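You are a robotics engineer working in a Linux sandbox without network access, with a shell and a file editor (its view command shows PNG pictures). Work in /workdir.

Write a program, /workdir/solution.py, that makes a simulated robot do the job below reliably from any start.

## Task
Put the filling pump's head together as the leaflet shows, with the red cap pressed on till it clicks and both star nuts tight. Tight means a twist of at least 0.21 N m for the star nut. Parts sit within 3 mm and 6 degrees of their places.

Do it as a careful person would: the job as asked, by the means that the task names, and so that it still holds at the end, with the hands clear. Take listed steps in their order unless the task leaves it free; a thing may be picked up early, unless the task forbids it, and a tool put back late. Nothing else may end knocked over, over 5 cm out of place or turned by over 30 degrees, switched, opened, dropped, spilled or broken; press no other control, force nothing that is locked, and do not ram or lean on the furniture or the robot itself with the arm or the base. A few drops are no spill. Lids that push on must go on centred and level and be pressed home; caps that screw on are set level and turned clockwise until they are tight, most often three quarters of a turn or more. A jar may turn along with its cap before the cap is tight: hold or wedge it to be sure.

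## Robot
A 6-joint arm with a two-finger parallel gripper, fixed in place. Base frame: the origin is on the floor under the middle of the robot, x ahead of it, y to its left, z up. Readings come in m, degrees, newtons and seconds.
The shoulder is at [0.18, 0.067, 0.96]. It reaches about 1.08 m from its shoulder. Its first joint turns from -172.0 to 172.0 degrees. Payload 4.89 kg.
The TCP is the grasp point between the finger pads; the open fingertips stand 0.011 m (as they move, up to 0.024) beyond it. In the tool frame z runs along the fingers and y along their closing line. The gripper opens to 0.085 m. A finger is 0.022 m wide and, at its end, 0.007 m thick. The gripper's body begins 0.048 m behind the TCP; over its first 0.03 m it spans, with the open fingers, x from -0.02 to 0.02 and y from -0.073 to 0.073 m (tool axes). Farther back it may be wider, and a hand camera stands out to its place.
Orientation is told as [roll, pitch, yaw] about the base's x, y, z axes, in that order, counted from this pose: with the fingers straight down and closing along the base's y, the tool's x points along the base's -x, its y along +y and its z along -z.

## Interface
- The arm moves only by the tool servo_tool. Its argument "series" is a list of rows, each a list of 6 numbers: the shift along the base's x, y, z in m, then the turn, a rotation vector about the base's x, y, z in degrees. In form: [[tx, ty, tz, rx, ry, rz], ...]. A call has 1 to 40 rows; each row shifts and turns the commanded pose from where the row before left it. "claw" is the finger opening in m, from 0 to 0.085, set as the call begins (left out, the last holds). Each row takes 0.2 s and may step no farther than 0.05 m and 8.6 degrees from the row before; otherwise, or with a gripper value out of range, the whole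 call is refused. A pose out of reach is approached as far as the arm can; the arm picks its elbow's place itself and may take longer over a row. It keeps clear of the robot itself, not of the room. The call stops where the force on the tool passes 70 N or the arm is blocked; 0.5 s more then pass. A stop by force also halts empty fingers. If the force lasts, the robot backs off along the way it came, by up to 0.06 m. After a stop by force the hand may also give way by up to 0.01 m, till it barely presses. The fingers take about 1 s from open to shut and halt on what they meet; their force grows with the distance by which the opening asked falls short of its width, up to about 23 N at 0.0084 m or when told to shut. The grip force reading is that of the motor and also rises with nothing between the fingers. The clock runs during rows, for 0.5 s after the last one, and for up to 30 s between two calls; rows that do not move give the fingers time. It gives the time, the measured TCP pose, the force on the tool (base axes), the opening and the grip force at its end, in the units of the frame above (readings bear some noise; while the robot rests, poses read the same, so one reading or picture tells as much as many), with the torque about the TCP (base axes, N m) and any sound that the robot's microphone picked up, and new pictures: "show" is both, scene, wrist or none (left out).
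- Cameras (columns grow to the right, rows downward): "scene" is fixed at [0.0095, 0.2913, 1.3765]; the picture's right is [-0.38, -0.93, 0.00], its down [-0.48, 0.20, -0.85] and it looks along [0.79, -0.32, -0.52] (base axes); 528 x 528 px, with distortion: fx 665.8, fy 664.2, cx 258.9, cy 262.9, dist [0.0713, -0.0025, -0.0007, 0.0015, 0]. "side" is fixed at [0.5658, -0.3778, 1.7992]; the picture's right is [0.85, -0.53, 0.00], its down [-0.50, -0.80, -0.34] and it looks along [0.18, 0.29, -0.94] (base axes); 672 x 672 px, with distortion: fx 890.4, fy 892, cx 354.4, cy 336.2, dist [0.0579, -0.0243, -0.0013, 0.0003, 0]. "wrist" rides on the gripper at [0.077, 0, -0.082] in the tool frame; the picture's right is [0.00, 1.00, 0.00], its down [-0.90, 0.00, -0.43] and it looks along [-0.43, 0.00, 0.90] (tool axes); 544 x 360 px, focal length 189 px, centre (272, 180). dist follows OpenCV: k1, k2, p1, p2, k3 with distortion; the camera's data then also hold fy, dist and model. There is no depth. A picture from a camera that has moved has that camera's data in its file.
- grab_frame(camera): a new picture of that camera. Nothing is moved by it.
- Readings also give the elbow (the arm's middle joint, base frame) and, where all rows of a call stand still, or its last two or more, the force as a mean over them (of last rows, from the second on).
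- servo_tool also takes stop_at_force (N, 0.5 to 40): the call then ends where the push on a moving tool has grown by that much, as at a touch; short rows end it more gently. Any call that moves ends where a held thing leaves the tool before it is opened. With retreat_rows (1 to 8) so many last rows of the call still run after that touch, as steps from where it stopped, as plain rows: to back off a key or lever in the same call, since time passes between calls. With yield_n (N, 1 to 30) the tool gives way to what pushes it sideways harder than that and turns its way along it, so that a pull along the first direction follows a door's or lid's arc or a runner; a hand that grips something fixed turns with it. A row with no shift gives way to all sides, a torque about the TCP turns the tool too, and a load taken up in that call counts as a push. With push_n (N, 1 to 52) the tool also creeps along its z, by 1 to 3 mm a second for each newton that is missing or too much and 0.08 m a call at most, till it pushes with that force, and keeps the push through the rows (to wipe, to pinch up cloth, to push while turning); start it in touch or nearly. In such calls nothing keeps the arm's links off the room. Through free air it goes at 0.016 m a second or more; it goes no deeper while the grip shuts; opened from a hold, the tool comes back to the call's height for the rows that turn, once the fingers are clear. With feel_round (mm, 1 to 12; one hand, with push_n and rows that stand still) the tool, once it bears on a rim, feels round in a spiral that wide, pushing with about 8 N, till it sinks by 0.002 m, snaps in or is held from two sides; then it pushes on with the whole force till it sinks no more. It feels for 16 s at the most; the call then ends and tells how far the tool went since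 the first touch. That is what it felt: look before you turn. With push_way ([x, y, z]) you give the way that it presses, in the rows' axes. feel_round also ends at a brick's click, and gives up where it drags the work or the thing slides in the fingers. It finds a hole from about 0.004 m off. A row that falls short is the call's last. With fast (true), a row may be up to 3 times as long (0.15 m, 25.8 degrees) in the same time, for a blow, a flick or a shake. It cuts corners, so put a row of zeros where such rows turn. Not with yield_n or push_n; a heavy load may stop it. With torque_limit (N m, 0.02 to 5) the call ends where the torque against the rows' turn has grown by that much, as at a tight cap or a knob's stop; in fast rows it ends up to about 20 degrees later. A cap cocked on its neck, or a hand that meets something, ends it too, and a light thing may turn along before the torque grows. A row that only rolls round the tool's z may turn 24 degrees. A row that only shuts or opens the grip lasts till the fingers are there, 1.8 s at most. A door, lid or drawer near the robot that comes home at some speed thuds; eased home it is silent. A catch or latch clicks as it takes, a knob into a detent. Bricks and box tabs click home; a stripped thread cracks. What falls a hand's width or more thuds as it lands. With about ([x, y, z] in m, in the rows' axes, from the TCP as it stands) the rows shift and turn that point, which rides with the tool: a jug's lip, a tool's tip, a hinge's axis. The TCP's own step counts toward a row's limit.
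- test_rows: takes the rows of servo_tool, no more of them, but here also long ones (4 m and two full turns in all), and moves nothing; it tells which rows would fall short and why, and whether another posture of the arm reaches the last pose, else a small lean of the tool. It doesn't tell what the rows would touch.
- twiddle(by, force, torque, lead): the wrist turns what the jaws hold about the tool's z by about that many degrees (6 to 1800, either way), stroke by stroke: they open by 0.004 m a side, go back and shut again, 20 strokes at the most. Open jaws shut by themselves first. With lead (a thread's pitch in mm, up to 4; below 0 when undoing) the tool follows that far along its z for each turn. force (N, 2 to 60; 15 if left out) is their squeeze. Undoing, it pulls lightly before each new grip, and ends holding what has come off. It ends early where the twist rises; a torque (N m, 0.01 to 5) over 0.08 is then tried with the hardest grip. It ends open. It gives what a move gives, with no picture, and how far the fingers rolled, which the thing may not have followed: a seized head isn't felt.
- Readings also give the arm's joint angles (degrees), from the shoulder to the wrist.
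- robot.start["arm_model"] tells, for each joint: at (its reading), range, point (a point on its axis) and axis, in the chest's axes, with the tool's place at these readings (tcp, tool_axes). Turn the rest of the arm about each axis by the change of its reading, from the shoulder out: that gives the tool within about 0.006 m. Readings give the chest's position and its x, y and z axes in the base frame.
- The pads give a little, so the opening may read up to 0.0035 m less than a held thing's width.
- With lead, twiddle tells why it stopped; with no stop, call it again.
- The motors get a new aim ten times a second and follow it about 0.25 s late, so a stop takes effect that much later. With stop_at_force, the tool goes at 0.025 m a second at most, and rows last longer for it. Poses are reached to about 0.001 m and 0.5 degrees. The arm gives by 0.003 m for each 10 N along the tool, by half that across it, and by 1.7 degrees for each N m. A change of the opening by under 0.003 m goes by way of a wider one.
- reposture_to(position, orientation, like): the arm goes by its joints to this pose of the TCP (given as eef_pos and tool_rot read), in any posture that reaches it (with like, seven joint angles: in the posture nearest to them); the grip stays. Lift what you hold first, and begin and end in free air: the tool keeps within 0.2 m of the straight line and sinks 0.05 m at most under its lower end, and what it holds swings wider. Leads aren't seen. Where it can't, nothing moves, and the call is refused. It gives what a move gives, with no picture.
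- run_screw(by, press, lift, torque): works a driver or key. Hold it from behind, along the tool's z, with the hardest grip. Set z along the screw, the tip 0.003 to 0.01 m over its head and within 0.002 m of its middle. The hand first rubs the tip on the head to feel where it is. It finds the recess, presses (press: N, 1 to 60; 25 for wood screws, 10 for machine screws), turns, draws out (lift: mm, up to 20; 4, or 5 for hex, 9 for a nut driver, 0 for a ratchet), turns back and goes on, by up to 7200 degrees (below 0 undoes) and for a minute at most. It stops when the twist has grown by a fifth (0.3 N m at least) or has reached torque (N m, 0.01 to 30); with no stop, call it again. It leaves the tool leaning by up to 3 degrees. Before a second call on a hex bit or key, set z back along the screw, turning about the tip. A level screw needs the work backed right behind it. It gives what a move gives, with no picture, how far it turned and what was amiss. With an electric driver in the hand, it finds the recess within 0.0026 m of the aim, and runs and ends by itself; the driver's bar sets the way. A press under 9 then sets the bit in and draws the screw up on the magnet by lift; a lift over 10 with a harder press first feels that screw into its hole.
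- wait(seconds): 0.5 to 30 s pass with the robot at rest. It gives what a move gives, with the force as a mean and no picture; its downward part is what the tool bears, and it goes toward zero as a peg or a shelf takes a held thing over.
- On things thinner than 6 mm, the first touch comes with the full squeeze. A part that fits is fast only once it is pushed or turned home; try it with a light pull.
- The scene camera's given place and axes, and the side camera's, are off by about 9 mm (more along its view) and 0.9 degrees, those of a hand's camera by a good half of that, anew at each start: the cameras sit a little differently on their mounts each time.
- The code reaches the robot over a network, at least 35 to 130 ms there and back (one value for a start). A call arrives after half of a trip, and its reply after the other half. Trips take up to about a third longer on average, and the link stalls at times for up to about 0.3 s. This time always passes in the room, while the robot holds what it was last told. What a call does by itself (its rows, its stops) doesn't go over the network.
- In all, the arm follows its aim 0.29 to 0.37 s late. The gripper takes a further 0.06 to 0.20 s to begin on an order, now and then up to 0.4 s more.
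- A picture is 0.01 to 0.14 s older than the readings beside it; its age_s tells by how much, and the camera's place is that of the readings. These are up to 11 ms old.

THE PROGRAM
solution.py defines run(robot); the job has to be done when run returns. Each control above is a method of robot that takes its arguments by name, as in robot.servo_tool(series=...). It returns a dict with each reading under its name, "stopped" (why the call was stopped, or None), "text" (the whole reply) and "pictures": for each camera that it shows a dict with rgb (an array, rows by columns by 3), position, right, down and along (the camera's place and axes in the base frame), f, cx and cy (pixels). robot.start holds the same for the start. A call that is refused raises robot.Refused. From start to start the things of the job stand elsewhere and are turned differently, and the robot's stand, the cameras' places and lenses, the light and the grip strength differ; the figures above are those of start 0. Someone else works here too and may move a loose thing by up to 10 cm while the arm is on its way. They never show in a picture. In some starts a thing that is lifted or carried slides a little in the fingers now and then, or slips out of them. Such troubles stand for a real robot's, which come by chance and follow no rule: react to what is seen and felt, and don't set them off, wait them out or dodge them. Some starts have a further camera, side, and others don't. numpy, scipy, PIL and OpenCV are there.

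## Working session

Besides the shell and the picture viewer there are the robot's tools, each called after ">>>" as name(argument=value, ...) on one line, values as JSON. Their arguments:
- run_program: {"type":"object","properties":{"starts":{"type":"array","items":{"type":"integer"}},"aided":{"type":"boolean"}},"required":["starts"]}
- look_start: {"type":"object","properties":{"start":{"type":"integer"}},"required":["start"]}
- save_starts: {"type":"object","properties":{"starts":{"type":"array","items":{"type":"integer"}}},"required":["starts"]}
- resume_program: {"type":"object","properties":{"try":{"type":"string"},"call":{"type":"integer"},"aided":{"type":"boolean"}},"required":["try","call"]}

Start 0 reads:
t: 0.0
eef_pos: [0.4212, -0.3717, 1.1163]
tool_rot: [0.0, 0.0, 0.0]
contact_force: [0.0, -1.3, -0.6]
wrist_torque: [0.02, 0.0, 0.01]
grip_width: 0.0852
finger_force: 0.0
joint angles: [-60.8, 1.3, 0.0, 92.5, 93.8, 90.0, -60.8]
elbow: [0.0713, -0.0043, 1.3855]
chest position: [0.0001, 0.0, 0.96]
chest axes: [[1.0, 0.0, 0.0], [0.0, 1.0, 0.0], [0.0, 0.0, 1.0]]
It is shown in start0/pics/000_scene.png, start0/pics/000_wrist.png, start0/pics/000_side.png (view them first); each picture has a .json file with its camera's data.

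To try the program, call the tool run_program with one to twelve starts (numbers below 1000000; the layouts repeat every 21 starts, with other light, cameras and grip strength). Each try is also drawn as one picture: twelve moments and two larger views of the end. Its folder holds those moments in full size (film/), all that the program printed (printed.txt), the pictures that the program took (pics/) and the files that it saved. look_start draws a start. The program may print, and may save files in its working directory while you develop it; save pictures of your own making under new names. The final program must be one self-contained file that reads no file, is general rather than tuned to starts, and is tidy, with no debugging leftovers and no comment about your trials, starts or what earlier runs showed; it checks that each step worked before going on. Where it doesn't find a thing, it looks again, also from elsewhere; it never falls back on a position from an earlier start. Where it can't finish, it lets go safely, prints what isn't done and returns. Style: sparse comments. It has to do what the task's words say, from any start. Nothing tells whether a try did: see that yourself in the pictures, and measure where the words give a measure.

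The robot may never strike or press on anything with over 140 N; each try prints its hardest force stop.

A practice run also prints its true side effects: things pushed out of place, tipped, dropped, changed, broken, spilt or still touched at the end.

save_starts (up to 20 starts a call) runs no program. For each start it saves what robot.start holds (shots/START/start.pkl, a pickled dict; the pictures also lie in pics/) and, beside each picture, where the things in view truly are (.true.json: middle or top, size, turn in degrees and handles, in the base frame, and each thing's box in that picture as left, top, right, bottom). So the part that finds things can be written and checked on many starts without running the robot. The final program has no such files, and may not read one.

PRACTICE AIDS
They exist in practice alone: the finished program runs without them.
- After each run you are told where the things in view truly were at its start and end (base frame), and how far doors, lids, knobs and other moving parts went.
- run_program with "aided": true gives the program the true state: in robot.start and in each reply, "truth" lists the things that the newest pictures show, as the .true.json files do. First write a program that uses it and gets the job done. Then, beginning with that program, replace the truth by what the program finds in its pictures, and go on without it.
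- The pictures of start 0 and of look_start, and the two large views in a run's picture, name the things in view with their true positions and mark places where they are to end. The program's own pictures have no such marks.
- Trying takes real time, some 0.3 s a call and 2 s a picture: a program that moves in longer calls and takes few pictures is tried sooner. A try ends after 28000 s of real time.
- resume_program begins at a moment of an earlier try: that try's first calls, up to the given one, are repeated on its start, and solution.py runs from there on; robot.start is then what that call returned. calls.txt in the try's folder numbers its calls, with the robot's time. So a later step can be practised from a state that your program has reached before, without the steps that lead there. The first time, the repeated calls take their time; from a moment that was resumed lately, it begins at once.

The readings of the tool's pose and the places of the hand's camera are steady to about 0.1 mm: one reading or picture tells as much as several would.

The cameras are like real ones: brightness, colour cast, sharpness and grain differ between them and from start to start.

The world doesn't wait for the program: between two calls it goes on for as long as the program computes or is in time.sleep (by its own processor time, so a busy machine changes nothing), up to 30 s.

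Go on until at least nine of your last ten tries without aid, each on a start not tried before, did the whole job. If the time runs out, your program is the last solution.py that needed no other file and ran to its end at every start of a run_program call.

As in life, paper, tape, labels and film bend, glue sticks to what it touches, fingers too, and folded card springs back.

```bash
cd /workdir; ls -laR . | head -50; cat start0/pics/*.json; nproc; free -g
```

```text
.:
total 16
drwxr-xr-x  4 agent agent 4096 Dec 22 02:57 .
drwxr-xr-x 22 root  root  4096 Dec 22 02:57 ..
drwxr-xr-x  2 agent agent 4096 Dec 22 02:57 pics
drwxr-xr-x  3 agent agent 4096 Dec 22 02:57 start0

./pics:
total 8
drwxr-xr-x 2 agent agent 4096 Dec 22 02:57 .
drwxr-xr-x 4 agent agent 4096 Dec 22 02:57 ..

./start0:
total 12
drwxr-xr-x 3 agent agent 4096 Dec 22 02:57 .
drwxr-xr-x 4 agent agent 4096 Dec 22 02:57 ..
drwxr-xr-x 2 agent agent 4096 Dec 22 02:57 pics

./start0/pics:
total 1152
drwxr-xr-x 2 agent agent   4096 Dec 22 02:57 .
drwxr-xr-x 3 agent agent   4096 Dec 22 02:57 ..
-rw-r--r-- 1 agent agent    277 Jan  1  1970 000_scene.json
-rw-r--r-- 1 agent agent 366012 Jan  1  1970 000_scene.png
-rw-r--r-- 1 agent agent    277 Jan  1  1970 000_side.json
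-rw-r--r-- 1 agent agent 537822 Jan  1  1970 000_side.png
-rw-r--r-- 1 agent agent    198 Jan  1  1970 000_wrist.json
-rw-r--r-- 1 agent agent 248414 Jan  1  1970 000_wrist.png
{"position": [0.0095, 0.2913, 1.3765], "right": [-0.3763, -0.9265, 0.0], "down": [-0.4847, 0.1969, -0.8522], "along": [0.7896, -0.3207, -0.5232], "f": 665.8, "cx": 258.9, "cy": 262.9, "fy": 664.2, "dist": [0.0713, -0.0025, -0.0007, 0.0015, 0], "model": "radial", "age_s": 0.05}{"position": [0.5658, -0.3778, 1.7992], "right": [0.8488, -0.5287, 0.0], "down": [-0.4966, -0.7973, -0.3432], "along": [0.1815, 0.2913, -0.9392], "f": 890.4, "cx": 354.4, "cy": 336.2, "fy": 892.0, "dist": [0.0579, -0.0243, -0.0013, 0.0003, 0], "model": "radial", "age_s": 0.05}{"position": [0.3448, -0.3711, 1.1983], "right": [0.0007, 1.0, -0.0001], "down": [0.9032, -0.0006, 0.4292], "along": [0.4292, -0.0004, -0.9032], "f": 189.4, "cx": 272.0, "cy": 180.0, "age_s": 0.038}2
               total        used        free      shared  buff/cache   available
Mem:               3           0           3           0           0           3
Swap:              0           0           0
```

View /workdir/start0/pics/000_scene.png

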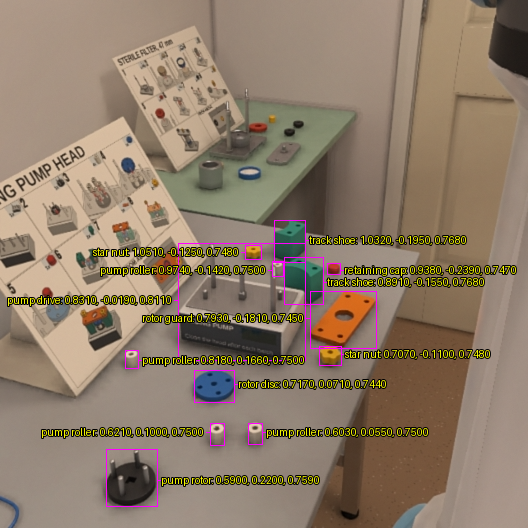

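View /workdir/start0/pics/000_wrist.png

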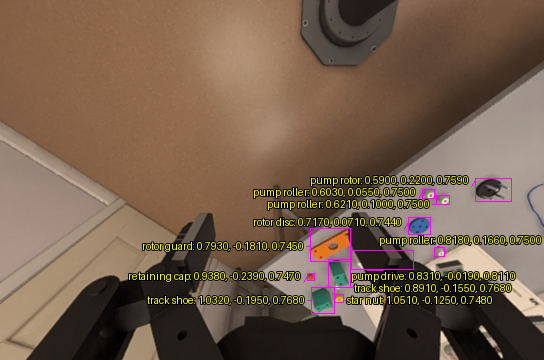

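View /workdir/start0/pics/000_side.png

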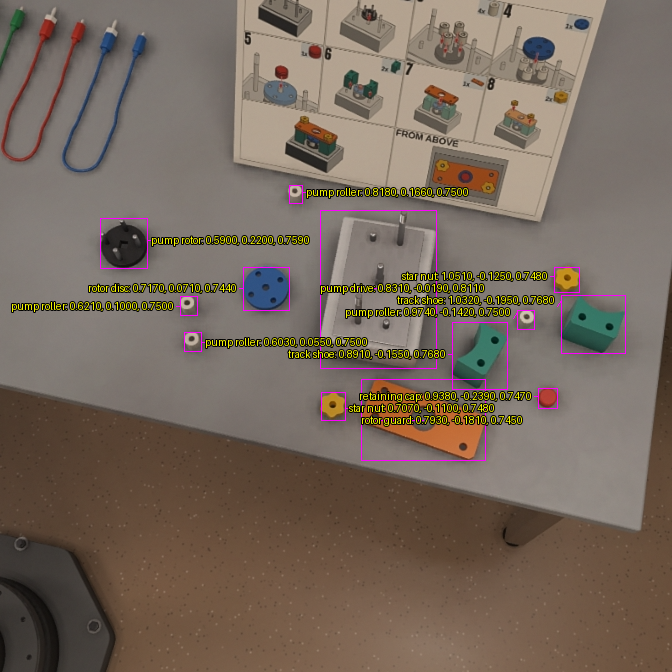

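>>> save_starts(starts=[0,1,2,3,4,5,6,7,8,9,10,11,12,13,14,15,16,17,18,19])

```text
shots/0: start.pkl, pics/000_scene.true.json, pics/000_wrist.true.json, pics/000_side.true.json
shots/1: start.pkl, pics/000_scene.true.json, pics/000_wrist.true.json, pics/000_side.true.json
shots/2: start.pkl, pics/000_scene.true.json, pics/000_wrist.true.json, pics/000_side.true.json
shots/3: start.pkl, pics/000_scene.true.json, pics/000_wrist.true.json, pics/000_side.true.json
shots/4: start.pkl, pics/000_scene.true.json, pics/000_wrist.true.json, pics/000_side.true.json
shots/5: start.pkl, pics/000_scene.true.json, pics/000_wrist.true.json, pics/000_side.true.json
shots/6: start.pkl, pics/000_scene.true.json, pics/000_wrist.true.json, pics/000_side.true.json
shots/7: start.pkl, pics/000_scene.true.json, pics/000_wrist.true.json, pics/000_side.true.json
shots/8: start.pkl, pics/000_scene.true.json, pics/000_wrist.true.json, pics/000_side.true.json
shots/9: start.pkl, pics/000_scene.true.json, pics/000_wrist.true.json, pics/000_side.true.json
shots/10: start.pkl, pics/000_scene.true.json, pics/000_wrist.true.json, pics/000_side.true.json
shots/11: start.pkl, pics/000_scene.true.json, pics/000_wrist.true.json, pics/000_side.true.json
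shots/12: start.pkl, pics/000_scene.true.json, pics/000_wrist.true.json, pics/000_side.true.json
shots/13: start.pkl, pics/000_scene.true.json, pics/000_wrist.true.json, pics/000_side.true.json
shots/14: start.pkl, pics/000_scene.true.json, pics/000_wrist.true.json, pics/000_side.true.json
shots/15: start.pkl, pics/000_scene.true.json, pics/000_wrist.true.json, pics/000_side.true.json
shots/16: start.pkl, pics/000_scene.true.json, pics/000_wrist.true.json, pics/000_side.true.json
shots/17: start.pkl, pics/000_scene.true.json, pics/000_wrist.true.json, pics/000_side.true.json
shots/18: start.pkl, pics/000_scene.true.json, pics/000_wrist.true.json, pics/000_side.true.json
shots/19: start.pkl, pics/000_scene.true.json, pics/000_wrist.true.json, pics/000_side.true.json
```

```bash
cd /workdir; ls -R shots | head -40; cat shots/0/pics/*side*.true.json; python3 -c "
import pickle
d=pickle.load(open('shots/0/start.pkl','rb'))
for k,v in d.items():
    if k!='pictures': print(k,v)
"; python3 -V; pip list 2>/dev/null
```

```text
shots:
0
1
10
11
12
13
14
15
16
17
18
19
2
3
4
5
6
7
8
9

shots/0:
pics
start.pkl

shots/0/pics:
000_scene.json
000_scene.png
000_scene.true.json
000_side.json
000_side.png
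000_side.true.json
000_wrist.json
000_wrist.png
000_wrist.true.json

shots/1:
pics
start.pkl
{"time_s": 0.0, "things": [{"name": "pump drive", "centre": [0.831, -0.019, 0.811], "size": [0.17, 0.12, 0.142], "yaw": -132.0, "tilt": 0, "foot_top_z": [0.74, 0.882], "box": [320, 210, 436, 368]}, {"name": "pump rotor", "centre": [0.59, 0.22, 0.759], "size": [0.058, 0.058, 0.038], "yaw": -128.0, "tilt": 0, "foot_top_z": [0.74, 0.778], "box": [100, 218, 147, 268]}, {"name": "pump roller", "centre": [0.974, -0.142, 0.75], "size": [0.018, 0.018, 0.02], "yaw": 127.0, "tilt": 0, "foot_top_z": [0.74, 0.76], "box": [517, 310, 534, 329]}, {"name": "pump roller", "centre": [0.603, 0.055, 0.75], "size": [0.018, 0.018, 0.02], "yaw": 77.0, "tilt": 0, "foot_top_z": [0.74, 0.76], "box": [184, 332, 201, 351]}, {"name": "pump roller", "centre": [0.818, 0.166, 0.75], "size": [0.018, 0.018, 0.02], "yaw": -128.0, "tilt": 0, "foot_top_z": [0.74, 0.76], "box": [289, 185, 302, 203]}, {"name": "pump roller", "centre": [0.621, 0.1, 0.75], "size": [0.018, 0.018, 0.02], "yaw": 173.0, "tilt": 0, "foot_top_z": [0.74, 0.76], "box": [180, 296, 197, 315]}, {"name": "rotor disc", "centre": [0.717, 0.071, 0.744], "size": [0.058, 0.058, 0.009], "yaw": 177.0, "tilt": 0, "foot_top_z": [0.74, 0.749], "box": [243, 267, 289, 310]}, {"name": "track shoe", "centre": [0.891, -0.155, 0.768], "size": [0.038, 0.058, 0.056], "yaw": -64.0, "tilt": 0, "foot_top_z": [0.74, 0.796], "box": [452, 322, 507, 389]}, {"name": "track shoe", "centre": [1.032, -0.195, 0.768], "size": [0.038, 0.058, 0.056], "yaw": -144.0, "tilt": 0, "foot_top_z": [0.74, 0.796], "box": [561, 295, 625, 353]}, {"name": "rotor guard", "centre": [0.793, -0.181, 0.745], "size": [0.144, 0.058, 0.01], "yaw": -52.0, "tilt": 0, "foot_top_z": [0.74, 0.75], "box": [361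, 379, 485, 460]}, {"name": "retaining cap", "centre": [0.938, -0.239, 0.747], "size": [0.022, 0.022, 0.014], "yaw": 154.0, "tilt": 0, "foot_top_z": [0.74, 0.753], "box": [538, 388, 557, 408]}, {"name": "star nut", "centre": [0.707, -0.11, 0.748], "size": [0.032, 0.028, 0.017], "yaw": 173.0, "tilt": 0, "foot_top_z": [0.74, 0.757], "box": [321, 392, 345, 420]}, {"name": "star nut", "centre": [1.051, -0.125, 0.748], "size": [0.032, 0.028, 0.017], "yaw": -73.0, "tilt": 0, "foot_top_z": [0.74, 0.757], "box": [554, 267, 579, 292]}]}stopped None
text t: 0.0
eef_pos: [0.4212, -0.3717, 1.1163]
tool_rot: [0.0, 0.0, 0.0]
contact_force: [0.0, -1.3, -0.6]
wrist_torque: [0.02, 0.0, 0.01]
grip_width: 0.0852
finger_force: 0.0
joint angles: [-60.8, 1.3, 0.0, 92.5, 93.8, 90.0, -60.8]
elbow: [0.0713, -0.0043, 1.3855]
chest position: [0.0001, 0.0, 0.96]
chest axes: [[1.0, 0.0, 0.0], [0.0, 1.0, 0.0], [0.0, 0.0, 1.0]]
t 0.0
eef_pos [0.4212, -0.3717, 1.1163]
tool_rot [0.0, 0.0, 0.0]
contact_force [0.0, -1.3, -0.6]
wrist_torque [0.02, 0.0, 0.01]
grip_width 0.0852
finger_force 0.0
joint angles [-60.8, 1.3, 0.0, 92.5, 93.8, 90.0, -60.8]
elbow [0.0713, -0.0043, 1.3855]
chest position [0.0001, 0.0, 0.96]
chest axes [[1.0, 0.0, 0.0], [0.0, 1.0, 0.0], [0.0, 0.0, 1.0]]
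arm_model {'at': [-60.8, 1.32, 0.0, 92.53, 93.85, 90.0, -60.8], 'range': [[-170.0, 170.0], [-95.0, 112.0], [0.0, 0.0], [2.0, 164.0], [-66.0, 273.0], [-170.0, 170.0], [-175.0, 175.0]], 'point': [[0.06, 0.0, 0.0], [0.1805, 0.0673, 0.0], [0.1805, 0.0673, 0.0], [0.0709, -0.0052, 0.4249], [0.2617, -0.3466, 0.3986], [0.3726, -0.2846, 0.3986], [0.4213, -0.3719, 0.2986]], 'axis': [[0.0, 0.0, 1.0], [0.873, 0.4878, 0.0], [0.0, 0.0, 0.0], [0.873, 0.4878, 0.0], [-0.873, -0.4878, 0.0], [-0.4878, 0.873, 0.0], [0.0, 0.0, -1.0]], 'slides': [False, False, False, False, False, False, False], 'tcp': [0.4213, -0.3719, 0.1565], 'tool_axes': [[-1.0, 0.0, 0.0], [0.0, 1.0, 0.0], [0.0, 0.0, -1.0]]}
Python 3.13.15
```

```bash
cd /workdir; python3 -c "
import cv2, scipy, numpy, PIL
print(cv2.__version__, scipy.__version__, numpy.__version__, PIL.__version__)
import importlib
for m in ['matplotlib','torch','sklearn','skimage','numba','mujoco']:
    try: importlib.import_module(m); print(m,'ok')
    except Exception as e: print(m,'no')
"; which gcc g++; cat > m.py <<E
import cv2,numpy as np,pickle
for cam,n in (('side',3),('scene',4)):
  ims=[]
  for s in range(20):
    d=pickle.load(open(f'shots/{s}/start.pkl','rb'))
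    if cam in d['pictures']:
        im=d['pictures'][cam]['rgb'][:,:,::-1]
        print(s,cam,im.shape,{k:v for k,v in d['pictures'][cam].items() if k!='rgb'}, d['eef_pos'],d['tool_rot'])
        ims.append(cv2.resize(im,(500,500),interpolation=cv2.INTER_AREA))
  while len(ims)%4: ims.append(ims[0]*0)
  M=np.vstack([np.hstack(ims[i:i+4]) for i in range(0,len(ims),4)])
  cv2.imwrite(f'm_{cam}.png',M)
E
python3 m.py
```

```text
4.12.0 1.16.1 2.3.5 12.3.0
matplotlib no
torch no
sklearn no
skimage no
numba no
mujoco ok
0 side (672, 672, 3) {'position': array([ 0.5658, -0.3778,  1.7992]), 'right': array([ 0.8488, -0.5287,  0.    ]), 'down': array([-0.4966, -0.7973, -0.3432]), 'along': array([ 0.1815,  0.2913, -0.9392]), 'f': 890.4, 'cx': 354.4, 'cy': 336.2, 'fy': 892.0, 'dist': array([ 0.0579, -0.0243, -0.0013,  0.0003,  0.    ]), 'model': 'radial', 'age_s': 0.05} [0.4212, -0.3717, 1.1163] [0.0, 0.0, 0.0]
1 side (672, 672, 3) {'position': array([ 0.6441, -0.3453,  2.0647]), 'right': array([-0.7227,  0.6911,  0.    ]), 'down': array([ 0.663 ,  0.6933, -0.2823]), 'along': array([-0.1951, -0.204 , -0.9593]), 'f': 934.4, 'cx': 354.4, 'cy': 336.2, 'fy': 936.1, 'dist': array([ 0.0579, -0.0243, -0.0013,  0.0003,  0.    ]), 'model': 'radial', 'age_s': 0.034} [0.0958, -0.5824, 1.0404] [0.0, 0.0, 0.0]
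2 side (672, 672, 3) {'position': array([ 0.2067, -0.3768,  1.8313]), 'right': array([-0.2654, -0.9641,  0.    ]), 'down': array([-0.932 ,  0.2566, -0.256 ]), 'along': array([ 0.2468, -0.0679, -0.9667]), 'f': 925.1, 'cx': 354.4, 'cy': 336.2, 'fy': 926.9, 'dist': array([ 0.0579, -0.0243, -0.0013,  0.0003,  0.    ]), 'model': 'radial', 'age_s': 0.041} [0.5606, 0.0043, 1.0779] [0.0, 0.0, 0.0]
3 side (672, 672, 3) {'position': array([ 0.1827, -0.4383,  1.853 ]), 'right': array([-0.1043, -0.9945,  0.    ]), 'down': array([-0.9732,  0.1021, -0.2061]), 'along': array([ 0.205 , -0.0215, -0.9785]), 'f': 824.3, 'cx': 354.4, 'cy': 336.2, 'fy': 825.9, 'dist': array([ 0.0579, -0.0243, -0.0013,  0.0003,  0.    ]), 'model': 'radial', 'age_s': 0.065} [0.6219, -0.0908, 1.0399] [0.0, 0.0, 0.0]
4 side (672, 672, 3) {'position': array([ 0.104 , -0.4656,  1.7792]), 'right': array([-0.0276, -0.9996,  0.    ]), 'down': array([-0.9579,  0.0265, -0.2859]), 'along': array([ 0.2858, -0.0079, -0.9583]), 'f': 833.2, 'cx': 354.4, 'cy': 336.2, 'fy': 834.7, 'dist': array([ 0.0579, -0.0243, -0.0013,  0.0003,  0.    ]), 'model': 'radial', 'age_s': 0.107} [0.4597, -0.246, 1.0693] [0.0, 0.0, 0.0]
5 side (672, 672, 3) {'position': array([ 0.184 , -0.4149,  1.7926]), 'right': array([-0.4231, -0.9061,  0.    ]), 'down': array([-0.8907,  0.4158, -0.1839]), 'along': array([ 0.1666, -0.0778, -0.983 ]), 'f': 839.7, 'cx': 354.4, 'cy': 336.2, 'fy': 841.3, 'dist': array([ 0.0579, -0.0243, -0.0013,  0.0003,  0.    ]), 'model': 'radial', 'age_s': 0.039} [0.5693, -0.2056, 1.0664] [0.0, 0.0, 0.1]
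6 side (672, 672, 3) {'position': array([ 0.1057, -0.3358,  1.7853]), 'right': array([-0.5553, -0.8317,  0.    ]), 'down': array([-0.7348,  0.4907, -0.4682]), 'along': array([ 0.3894, -0.26  , -0.8836]), 'f': 894.6, 'cx': 354.4, 'cy': 336.2, 'fy': 896.3, 'dist': array([ 0.0579, -0.0243, -0.0013,  0.0003,  0.    ]), 'model': 'radial', 'age_s': 0.11} [0.4676, -0.1585, 1.065] [0.0, 0.0, 0.1]
7 side (672, 672, 3) {'position': array([ 0.4917, -0.5157,  1.863 ]), 'right': array([-0.1032,  0.9947,  0.    ]), 'down': array([ 0.9901,  0.1027, -0.096 ]), 'along': array([-0.0955, -0.0099, -0.9954]), 'f': 715.0, 'cx': 354.4, 'cy': 336.2, 'fy': 716.4, 'dist': array([ 0.0579, -0.0243, -0.0013,  0.0003,  0.    ]), 'model': 'radial', 'age_s': 0.047} [0.5727, -0.1045, 1.0586] [0.0, 0.0, 0.0]
8 side (672, 672, 3) {'position': array([ 0.2043, -0.5263,  1.7553]), 'right': array([-0.4204, -0.9073,  0.    ]), 'down': array([-0.877 ,  0.4064, -0.2565]), 'along': array([ 0.2327, -0.1078, -0.9665]), 'f': 869.0, 'cx': 354.4, 'cy': 336.2, 'fy': 870.7, 'dist': array([ 0.0579, -0.0243, -0.0013,  0.0003,  0.    ]), 'model': 'radial', 'age_s': 0.047} [0.4064, -0.2405, 1.0615] [0.0, 0.0, 0.0]
9 side (672, 672, 3) {'position': array([ 0.0776, -0.5377,  1.7278]), 'right': array([ 0.1048, -0.9945,  0.    ]), 'down': array([-0.9479, -0.0999, -0.3025]), 'along': array([ 0.3008,  0.0317, -0.9532]), 'f': 782.6, 'cx': 354.4, 'cy': 336.2, 'fy': 784.1, 'dist': array([ 0.0579, -0.0243, -0.0013,  0.0003,  0.    ]), 'model': 'radial', 'age_s': 0.043} [0.5214, -0.2598, 1.1045] [0.0, 0.0, 0.0]
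10 side (672, 672, 3) {'position': array([ 0.445 , -0.145 ,  1.7782]), 'right': array([-0.1349, -0.9909,  0.    ]), 'down': array([-0.9575,  0.1304, -0.2574]), 'along': array([ 0.2551, -0.0347, -0.9663]), 'f': 754.3, 'cx': 354.4, 'cy': 336.2, 'fy': 755.7, 'dist': array([ 0.0579, -0.0243, -0.0013,  0.0003,  0.    ]), 'model': 'radial', 'age_s': 0.064} [0.5257, 0.1941, 1.1063] [0.0, 0.0, 0.0]
11 side (672, 672, 3) {'position': array([-0.0466, -0.7481,  2.0929]), 'right': array([ 0.2566, -0.9665,  0.    ]), 'down': array([-0.9194, -0.2441, -0.3085]), 'along': array([ 0.2982,  0.0792, -0.9512]), 'f': 934.4, 'cx': 354.4, 'cy': 336.2, 'fy': 936.1, 'dist': array([ 0.0579, -0.0243, -0.0013,  0.0003,  0.    ]), 'model': 'radial', 'age_s': 0.028} [0.2523, -0.5009, 1.1361] [0.0, 0.0, 0.0]
12 side (672, 672, 3) {'position': array([ 0.0494, -0.3896,  1.7457]), 'right': array([-0.3653, -0.9309,  0.    ]), 'down': array([-0.8519,  0.3343, -0.4031]), 'along': array([ 0.3753, -0.1473, -0.9151]), 'f': 856.6, 'cx': 354.4, 'cy': 336.2, 'fy': 858.2, 'dist': array([ 0.0579, -0.0243, -0.0013,  0.0003,  0.    ]), 'model': 'radial', 'age_s': 0.081} [0.4981, -0.2088, 1.1156] [0.0, 0.0, 0.1]
13 side (672, 672, 3) {'position': array([ 0.169 , -0.817 ,  1.7277]), 'right': array([ 0.8745, -0.485 ,  0.    ]), 'down': array([-0.4534, -0.8176, -0.3548]), 'along': array([ 0.1721,  0.3103, -0.9349]), 'f': 719.4, 'cx': 354.4, 'cy': 336.2, 'fy': 720.7, 'dist': array([ 0.0579, -0.0243, -0.0013,  0.0003,  0.    ]), 'model': 'radial', 'age_s': 0.03} [0.412, -0.3589, 1.0679] [0.0, 0.0, 0.0]
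14 side (672, 672, 3) {'position': array([0.976 , 0.1904, 2.1372]), 'right': array([-0.3973,  0.9177,  0.    ]), 'down': array([ 0.8957,  0.3877, -0.2176]), 'along': array([-0.1996, -0.0864, -0.976 ]), 'f': 934.4, 'cx': 354.4, 'cy': 336.2, 'fy': 936.1, 'dist': array([ 0.0579, -0.0243, -0.0013,  0.0003,  0.    ]), 'model': 'radial', 'age_s': 0.034} [0.6111, -0.0913, 1.0884] [0.0, 0.0, 0.0]
15 side (672, 672, 3) {'position': array([ 0.618 , -0.3347,  1.8204]), 'right': array([ 0.9164, -0.4004,  0.    ]), 'down': array([-0.3947, -0.9033, -0.1682]), 'along': array([ 0.0673,  0.1542, -0.9857]), 'f': 769.0, 'cx': 354.4, 'cy': 336.2, 'fy': 770.4, 'dist': array([ 0.0579, -0.0243, -0.0013,  0.0003,  0.    ]), 'model': 'radial', 'age_s': 0.064} [0.537, -0.0145, 1.1003] [0.0, 0.0, 0.0]
16 side (672, 672, 3) {'position': array([ 0.2689, -0.7606,  1.7621]), 'right': array([ 0.6117, -0.7911,  0.    ]), 'down': array([-0.7571, -0.5854, -0.2899]), 'along': array([ 0.2293,  0.1773, -0.9571]), 'f': 738.4, 'cx': 354.4, 'cy': 336.2, 'fy': 739.8, 'dist': array([ 0.0579, -0.0243, -0.0013,  0.0003,  0.    ]), 'model': 'radial', 'age_s': 0.04} [0.4108, -0.404, 1.1148] [0.0, 0.0, 0.0]
17 side (672, 672, 3) {'position': array([ 0.2419, -0.1707,  1.8002]), 'right': array([-0.3492, -0.9371,  0.    ]), 'down': array([-0.8698,  0.3241, -0.3721]), 'along': array([ 0.3487, -0.1299, -0.9282]), 'f': 787.1, 'cx': 354.4, 'cy': 336.2, 'fy': 788.6, 'dist': array([ 0.0579, -0.0243, -0.0013,  0.0003,  0.    ]), 'model': 'radial', 'age_s': 0.064} [0.4459, 0.1345, 1.1372] [0.0, 0.0, 0.0]
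18 side (672, 672, 3) {'position': array([0.2561, 0.2836, 1.7478]), 'right': array([ 0.8679, -0.4968,  0.    ]), 'down': array([-0.4626, -0.8082, -0.3646]), 'along': array([ 0.1811,  0.3164, -0.9312]), 'f': 739.2, 'cx': 354.4, 'cy': 336.2, 'fy': 740.6, 'dist': array([ 0.0579, -0.0243, -0.0013,  0.0003,  0.    ]), 'model': 'radial', 'age_s': 0.111} [-0.0645, 0.4875, 1.1127] [0.1, 0.0, 0.0]
19 side (672, 672, 3) {'position': array([ 0.6628, -0.4672,  2.1059]), 'right': array([-0.2624,  0.965 ,  0.    ]), 'down': array([ 0.9364,  0.2546, -0.2416]), 'along': array([-0.2332, -0.0634, -0.9704]), 'f': 934.4, 'cx': 354.4, 'cy': 336.2, 'fy': 936.1, 'dist': array([ 0.0579, -0.0243, -0.0013,  0.0003,  0.    ]), 'model': 'radial', 'age_s': 0.04} [0.3763, -0.3443, 1.0981] [0.0, 0.0, 0.1]
0 scene (528, 528, 3) {'position': array([0.0095, 0.2913, 1.3765]), 'right': array([-0.3763, -0.9265,  0.    ]), 'down': array([-0.4847,  0.1969, -0.8522]), 'along': array([ 0.7896, -0.3207, -0.5232]), 'f': 665.8, 'cx': 258.9, 'cy': 262.9, 'fy': 664.2, 'dist': array([ 0.0713, -0.0025, -0.0007,  0.0015,  0.    ]), 'model': 'radial', 'age_s': 0.05} [0.4212, -0.3717, 1.1163] [0.0, 0.0, 0.0]
1 scene (528, 528, 3) {'position': array([ 0.0486, -0.4703,  1.7379]), 'right': array([-0.3081, -0.9513,  0.    ]), 'down': array([-0.8871,  0.2873, -0.3613]), 'along': array([ 0.3437, -0.1113, -0.9325]), 'f': 636.8, 'cx': 258.9, 'cy': 262.9, 'fy': 635.2, 'dist': array([ 0.0713, -0.0025, -0.0007,  0.0015,  0.    ]), 'model': 'radial', 'age_s': 0.017} [0.0958, -0.5824, 1.0404] [0.0, 0.0, 0.0]
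2 scene (528, 528, 3) {'position': array([ 0.0018, -0.9137,  1.5553]), 'right': array([ 0.6439, -0.7651,  0.    ]), 'down': array([-0.5286, -0.4449, -0.723 ]), 'along': array([ 0.5531,  0.4655, -0.6909]), 'f': 617.8, 'cx': 258.9, 'cy': 262.9, 'fy': 616.2, 'dist': array([ 0.0713, -0.0025, -0.0007,  0.0015,  0.    ]), 'model': 'radial', 'age_s': 0.033} [0.5606, 0.0043, 1.0779] [0.0, 0.0, 0.0]
3 scene (528, 528, 3) {'position': array([ 0.1317, -1.497 ,  1.6487]), 'right': array([ 0.9553, -0.2956,  0.    ]), 'down': array([-0.1705, -0.5511, -0.8168]), 'along': array([ 0.2415,  0.7803, -0.5769]), 'f': 705.1, 'cx': 258.9, 'cy': 262.9, 'fy': 703.3, 'dist': array([ 0.0713, -0.0025, -0.0007,  0.0015,  0.    ]), 'model': 'radial', 'age_s': 0.125} [0.6219, -0.0908, 1.0399] [0.0, 0.0, 0.0]
4 scene (528, 528, 3) {'position': array([-0.1861, -1.3589,  1.6614]), 'right': array([ 0.8131, -0.5821,  0.    ]), 'down': array([-0.3486, -0.4869, -0.8009]), 'along': array([ 0.4662,  0.6512, -0.5988]), 'f': 705.5, 'cx': 258.9, 'cy': 262.9, 'fy': 703.7, 'dist': array([ 0.0713, -0.0025, -0.0007,  0.0015,  0.    ]), 'model': 'radial', 'age_s': 0.107} [0.4597, -0.246, 1.0693] [0.0, 0.0, 0.0]
5 scene (528, 528, 3) {'position': array([-0.2367, -0.9732,  1.4371]), 'right': array([ 0.6264, -0.7795,  0.    ]), 'down': array([-0.4665, -0.3749, -0.8011]), 'along': array([ 0.6245,  0.5019, -0.5985]), 'f': 534.8, 'cx': 258.9, 'cy': 262.9, 'fy': 533.4, 'dist': array([ 0.0713, -0.0025, -0.0007,  0.0015,  0.    ]), 'model': 'radial', 'age_s': 0.046} [0.5693, -0.2056, 1.0664] [0.0, 0.0, 0.1]
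6 scene (528, 528, 3) {'position': array([ 0.1955, -1.0305,  1.6513]), 'right': array([ 0.8147, -0.5799,  0.    ]), 'down': array([-0.4601, -0.6462, -0.6089]), 'along': array([ 0.3531,  0.496 , -0.7933]), 'f': 530.2, 'cx': 258.9, 'cy': 262.9, 'fy': 528.8, 'dist': array([ 0.0713, -0.0025, -0.0007,  0.0015,  0.    ]), 'model': 'radial', 'age_s': 0.068} [0.4676, -0.1585, 1.065] [0.0, 0.0, 0.1]
7 scene (528, 528, 3) {'position': array([ 0.2648, -1.4714,  1.748 ]), 'right': array([ 0.9805, -0.1965,  0.    ]), 'down': array([-0.1357, -0.677 , -0.7233]), 'along': array([ 0.1421,  0.7092, -0.6905]), 'f': 696.4, 'cx': 258.9, 'cy': 262.9, 'fy': 694.6, 'dist': array([ 0.0713, -0.0025, -0.0007,  0.0015,  0.    ]), 'model': 'radial', 'age_s': 0.088} [0.5727, -0.1045, 1.0586] [0.0, 0.0, 0.0]
8 scene (528, 528, 3) {'position': array([ 0.0498, -1.1441,  1.4662]), 'right': array([ 0.8309, -0.5565,  0.    ]), 'down': array([-0.3787, -0.5655, -0.7327]), 'along': array([ 0.4077,  0.6087, -0.6806]), 'f': 578.0, 'cx': 258.9, 'cy': 262.9, 'fy': 576.5, 'dist': array([ 0.0713, -0.0025, -0.0007,  0.0015,  0.    ]), 'model': 'radial', 'age_s': 0.044} [0.4064, -0.2405, 1.0615] [0.0, 0.0, 0.0]
9 scene (528, 528, 3) {'position': array([-0.2479,  0.2913,  1.5403]), 'right': array([-0.7733, -0.634 ,  0.    ]), 'down': array([-0.3485,  0.425 , -0.8354]), 'along': array([ 0.5297, -0.646 , -0.5496]), 'f': 705.5, 'cx': 258.9, 'cy': 262.9, 'fy': 703.7, 'dist': array([ 0.0713, -0.0025, -0.0007,  0.0015,  0.    ]), 'model': 'radial', 'age_s': 0.078} [0.5214, -0.2598, 1.1045] [0.0, 0.0, 0.0]
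10 scene (528, 528, 3) {'position': array([ 0.9254, -0.7124,  1.5515]), 'right': array([0.9374, 0.3484, 0.    ]), 'down': array([ 0.2524, -0.6792, -0.6892]), 'along': array([-0.2401,  0.646 , -0.7246]), 'f': 504.5, 'cx': 258.9, 'cy': 262.9, 'fy': 503.3, 'dist': array([ 0.0713, -0.0025, -0.0007,  0.0015,  0.    ]), 'model': 'radial', 'age_s': 0.097} [0.5257, 0.1941, 1.1063] [0.0, 0.0, 0.0]
11 scene (528, 528, 3) {'position': array([-0.0669, -1.5854,  1.6668]), 'right': array([ 0.9234, -0.3839,  0.    ]), 'down': array([-0.2378, -0.5721, -0.785 ]), 'along': array([ 0.3013,  0.7248, -0.6196]), 'f': 695.2, 'cx': 258.9, 'cy': 262.9, 'fy': 693.5, 'dist': array([ 0.0713, -0.0025, -0.0007,  0.0015,  0.    ]), 'model': 'radial', 'age_s': 0.024} [0.2523, -0.5009, 1.1361] [0.0, 0.0, 0.0]
12 scene (528, 528, 3) {'position': array([-0.1063, -1.1213,  1.4456]), 'right': array([ 0.7245, -0.6892,  0.    ]), 'down': array([-0.4116, -0.4326, -0.8021]), 'along': array([ 0.5529,  0.5812, -0.5971]), 'f': 582.1, 'cx': 258.9, 'cy': 262.9, 'fy': 580.6, 'dist': array([ 0.0713, -0.0025, -0.0007,  0.0015,  0.    ]), 'model': 'radial', 'age_s': 0.071} [0.4981, -0.2088, 1.1156] [0.0, 0.0, 0.1]
13 scene (528, 528, 3) {'position': array([-1.5820e-01,  3.0000e-04,  1.3645e+00]), 'right': array([-0.7721, -0.6355,  0.    ]), 'down': array([-0.3291,  0.3999, -0.8554]), 'along': array([ 0.5436, -0.6605, -0.5179]), 'f': 523.8, 'cx': 258.9, 'cy': 262.9, 'fy': 522.5, 'dist': array([ 0.0713, -0.0025, -0.0007,  0.0015,  0.    ]), 'model': 'radial', 'age_s': 0.02} [0.412, -0.3589, 1.0679] [0.0, 0.0, 0.0]
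14 scene (528, 528, 3) {'position': array([0.7551, 0.5799, 1.6579]), 'right': array([-0.989 ,  0.1479,  0.    ]), 'down': array([ 0.1221,  0.8168, -0.5638]), 'along': array([-0.0834, -0.5576, -0.8259]), 'f': 586.9, 'cx': 258.9, 'cy': 262.9, 'fy': 585.4, 'dist': array([ 0.0713, -0.0025, -0.0007,  0.0015,  0.    ]), 'model': 'radial', 'age_s': 0.047} [0.6111, -0.0913, 1.0884] [0.0, 0.0, 0.0]
15 scene (528, 528, 3) {'position': array([ 1.009 , -0.7569,  1.5242]), 'right': array([0.9024, 0.431 , 0.    ]), 'down': array([ 0.2995, -0.627 , -0.7192]), 'along': array([-0.3099,  0.649 , -0.6948]), 'f': 544.4, 'cx': 258.9, 'cy': 262.9, 'fy': 543.0, 'dist': array([ 0.0713, -0.0025, -0.0007,  0.0015,  0.    ]), 'model': 'radial', 'age_s': 0.088} [0.537, -0.0145, 1.1003] [0.0, 0.0, 0.0]
16 scene (528, 528, 3) {'position': array([ 0.0421, -1.3106,  1.8191]), 'right': array([ 0.8577, -0.5142,  0.    ]), 'down': array([-0.3807, -0.6349, -0.6723]), 'along': array([ 0.3457,  0.5766, -0.7403]), 'f': 705.5, 'cx': 258.9, 'cy': 262.9, 'fy': 703.7, 'dist': array([ 0.0713, -0.0025, -0.0007,  0.0015,  0.    ]), 'model': 'radial', 'age_s': 0.018} [0.4108, -0.404, 1.1148] [0.0, 0.0, 0.0]
17 scene (528, 528, 3) {'position': array([0.633 , 0.3147, 1.6137]), 'right': array([-0.9894,  0.1455,  0.    ]), 'down': array([ 0.1113,  0.7566, -0.6444]), 'along': array([-0.0938, -0.6375, -0.7647]), 'f': 658.0, 'cx': 258.9, 'cy': 262.9, 'fy': 656.4, 'dist': array([ 0.0713, -0.0025, -0.0007,  0.0015,  0.    ]), 'model': 'radial', 'age_s': 0.12} [0.4459, 0.1345, 1.1372] [0.0, 0.0, 0.0]
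18 scene (528, 528, 3) {'position': array([0.9534, 0.4886, 1.5119]), 'right': array([0.2137, 0.9769, 0.    ]), 'down': array([ 0.7009, -0.1533, -0.6966]), 'along': array([-0.6805,  0.1488, -0.7175]), 'f': 457.8, 'cx': 258.9, 'cy': 262.9, 'fy': 456.6, 'dist': array([ 0.0713, -0.0025, -0.0007,  0.0015,  0.    ]), 'model': 'radial', 'age_s': 0.09} [-0.0645, 0.4875, 1.1127] [0.1, 0.0, 0.0]
19 scene (528, 528, 3) {'position': array([ 0.1677, -0.4836,  1.7669]), 'right': array([-0.1605, -0.987 ,  0.    ]), 'down': array([-0.9565,  0.1555, -0.247 ]), 'along': array([ 0.2438, -0.0396, -0.969 ]), 'f': 647.8, 'cx': 258.9, 'cy': 262.9, 'fy': 646.1, 'dist': array([ 0.0713, -0.0025, -0.0007,  0.0015,  0.    ]), 'model': 'radial', 'age_s': 0.016} [0.3763, -0.3443, 1.0981] [0.0, 0.0, 0.1]which: no gcc in (/usr/local/sbin:/usr/local/bin:/usr/sbin:/usr/bin:/sbin:/bin)
which: no g++ in (/usr/local/sbin:/usr/local/bin:/usr/sbin:/usr/bin:/sbin:/bin)
```

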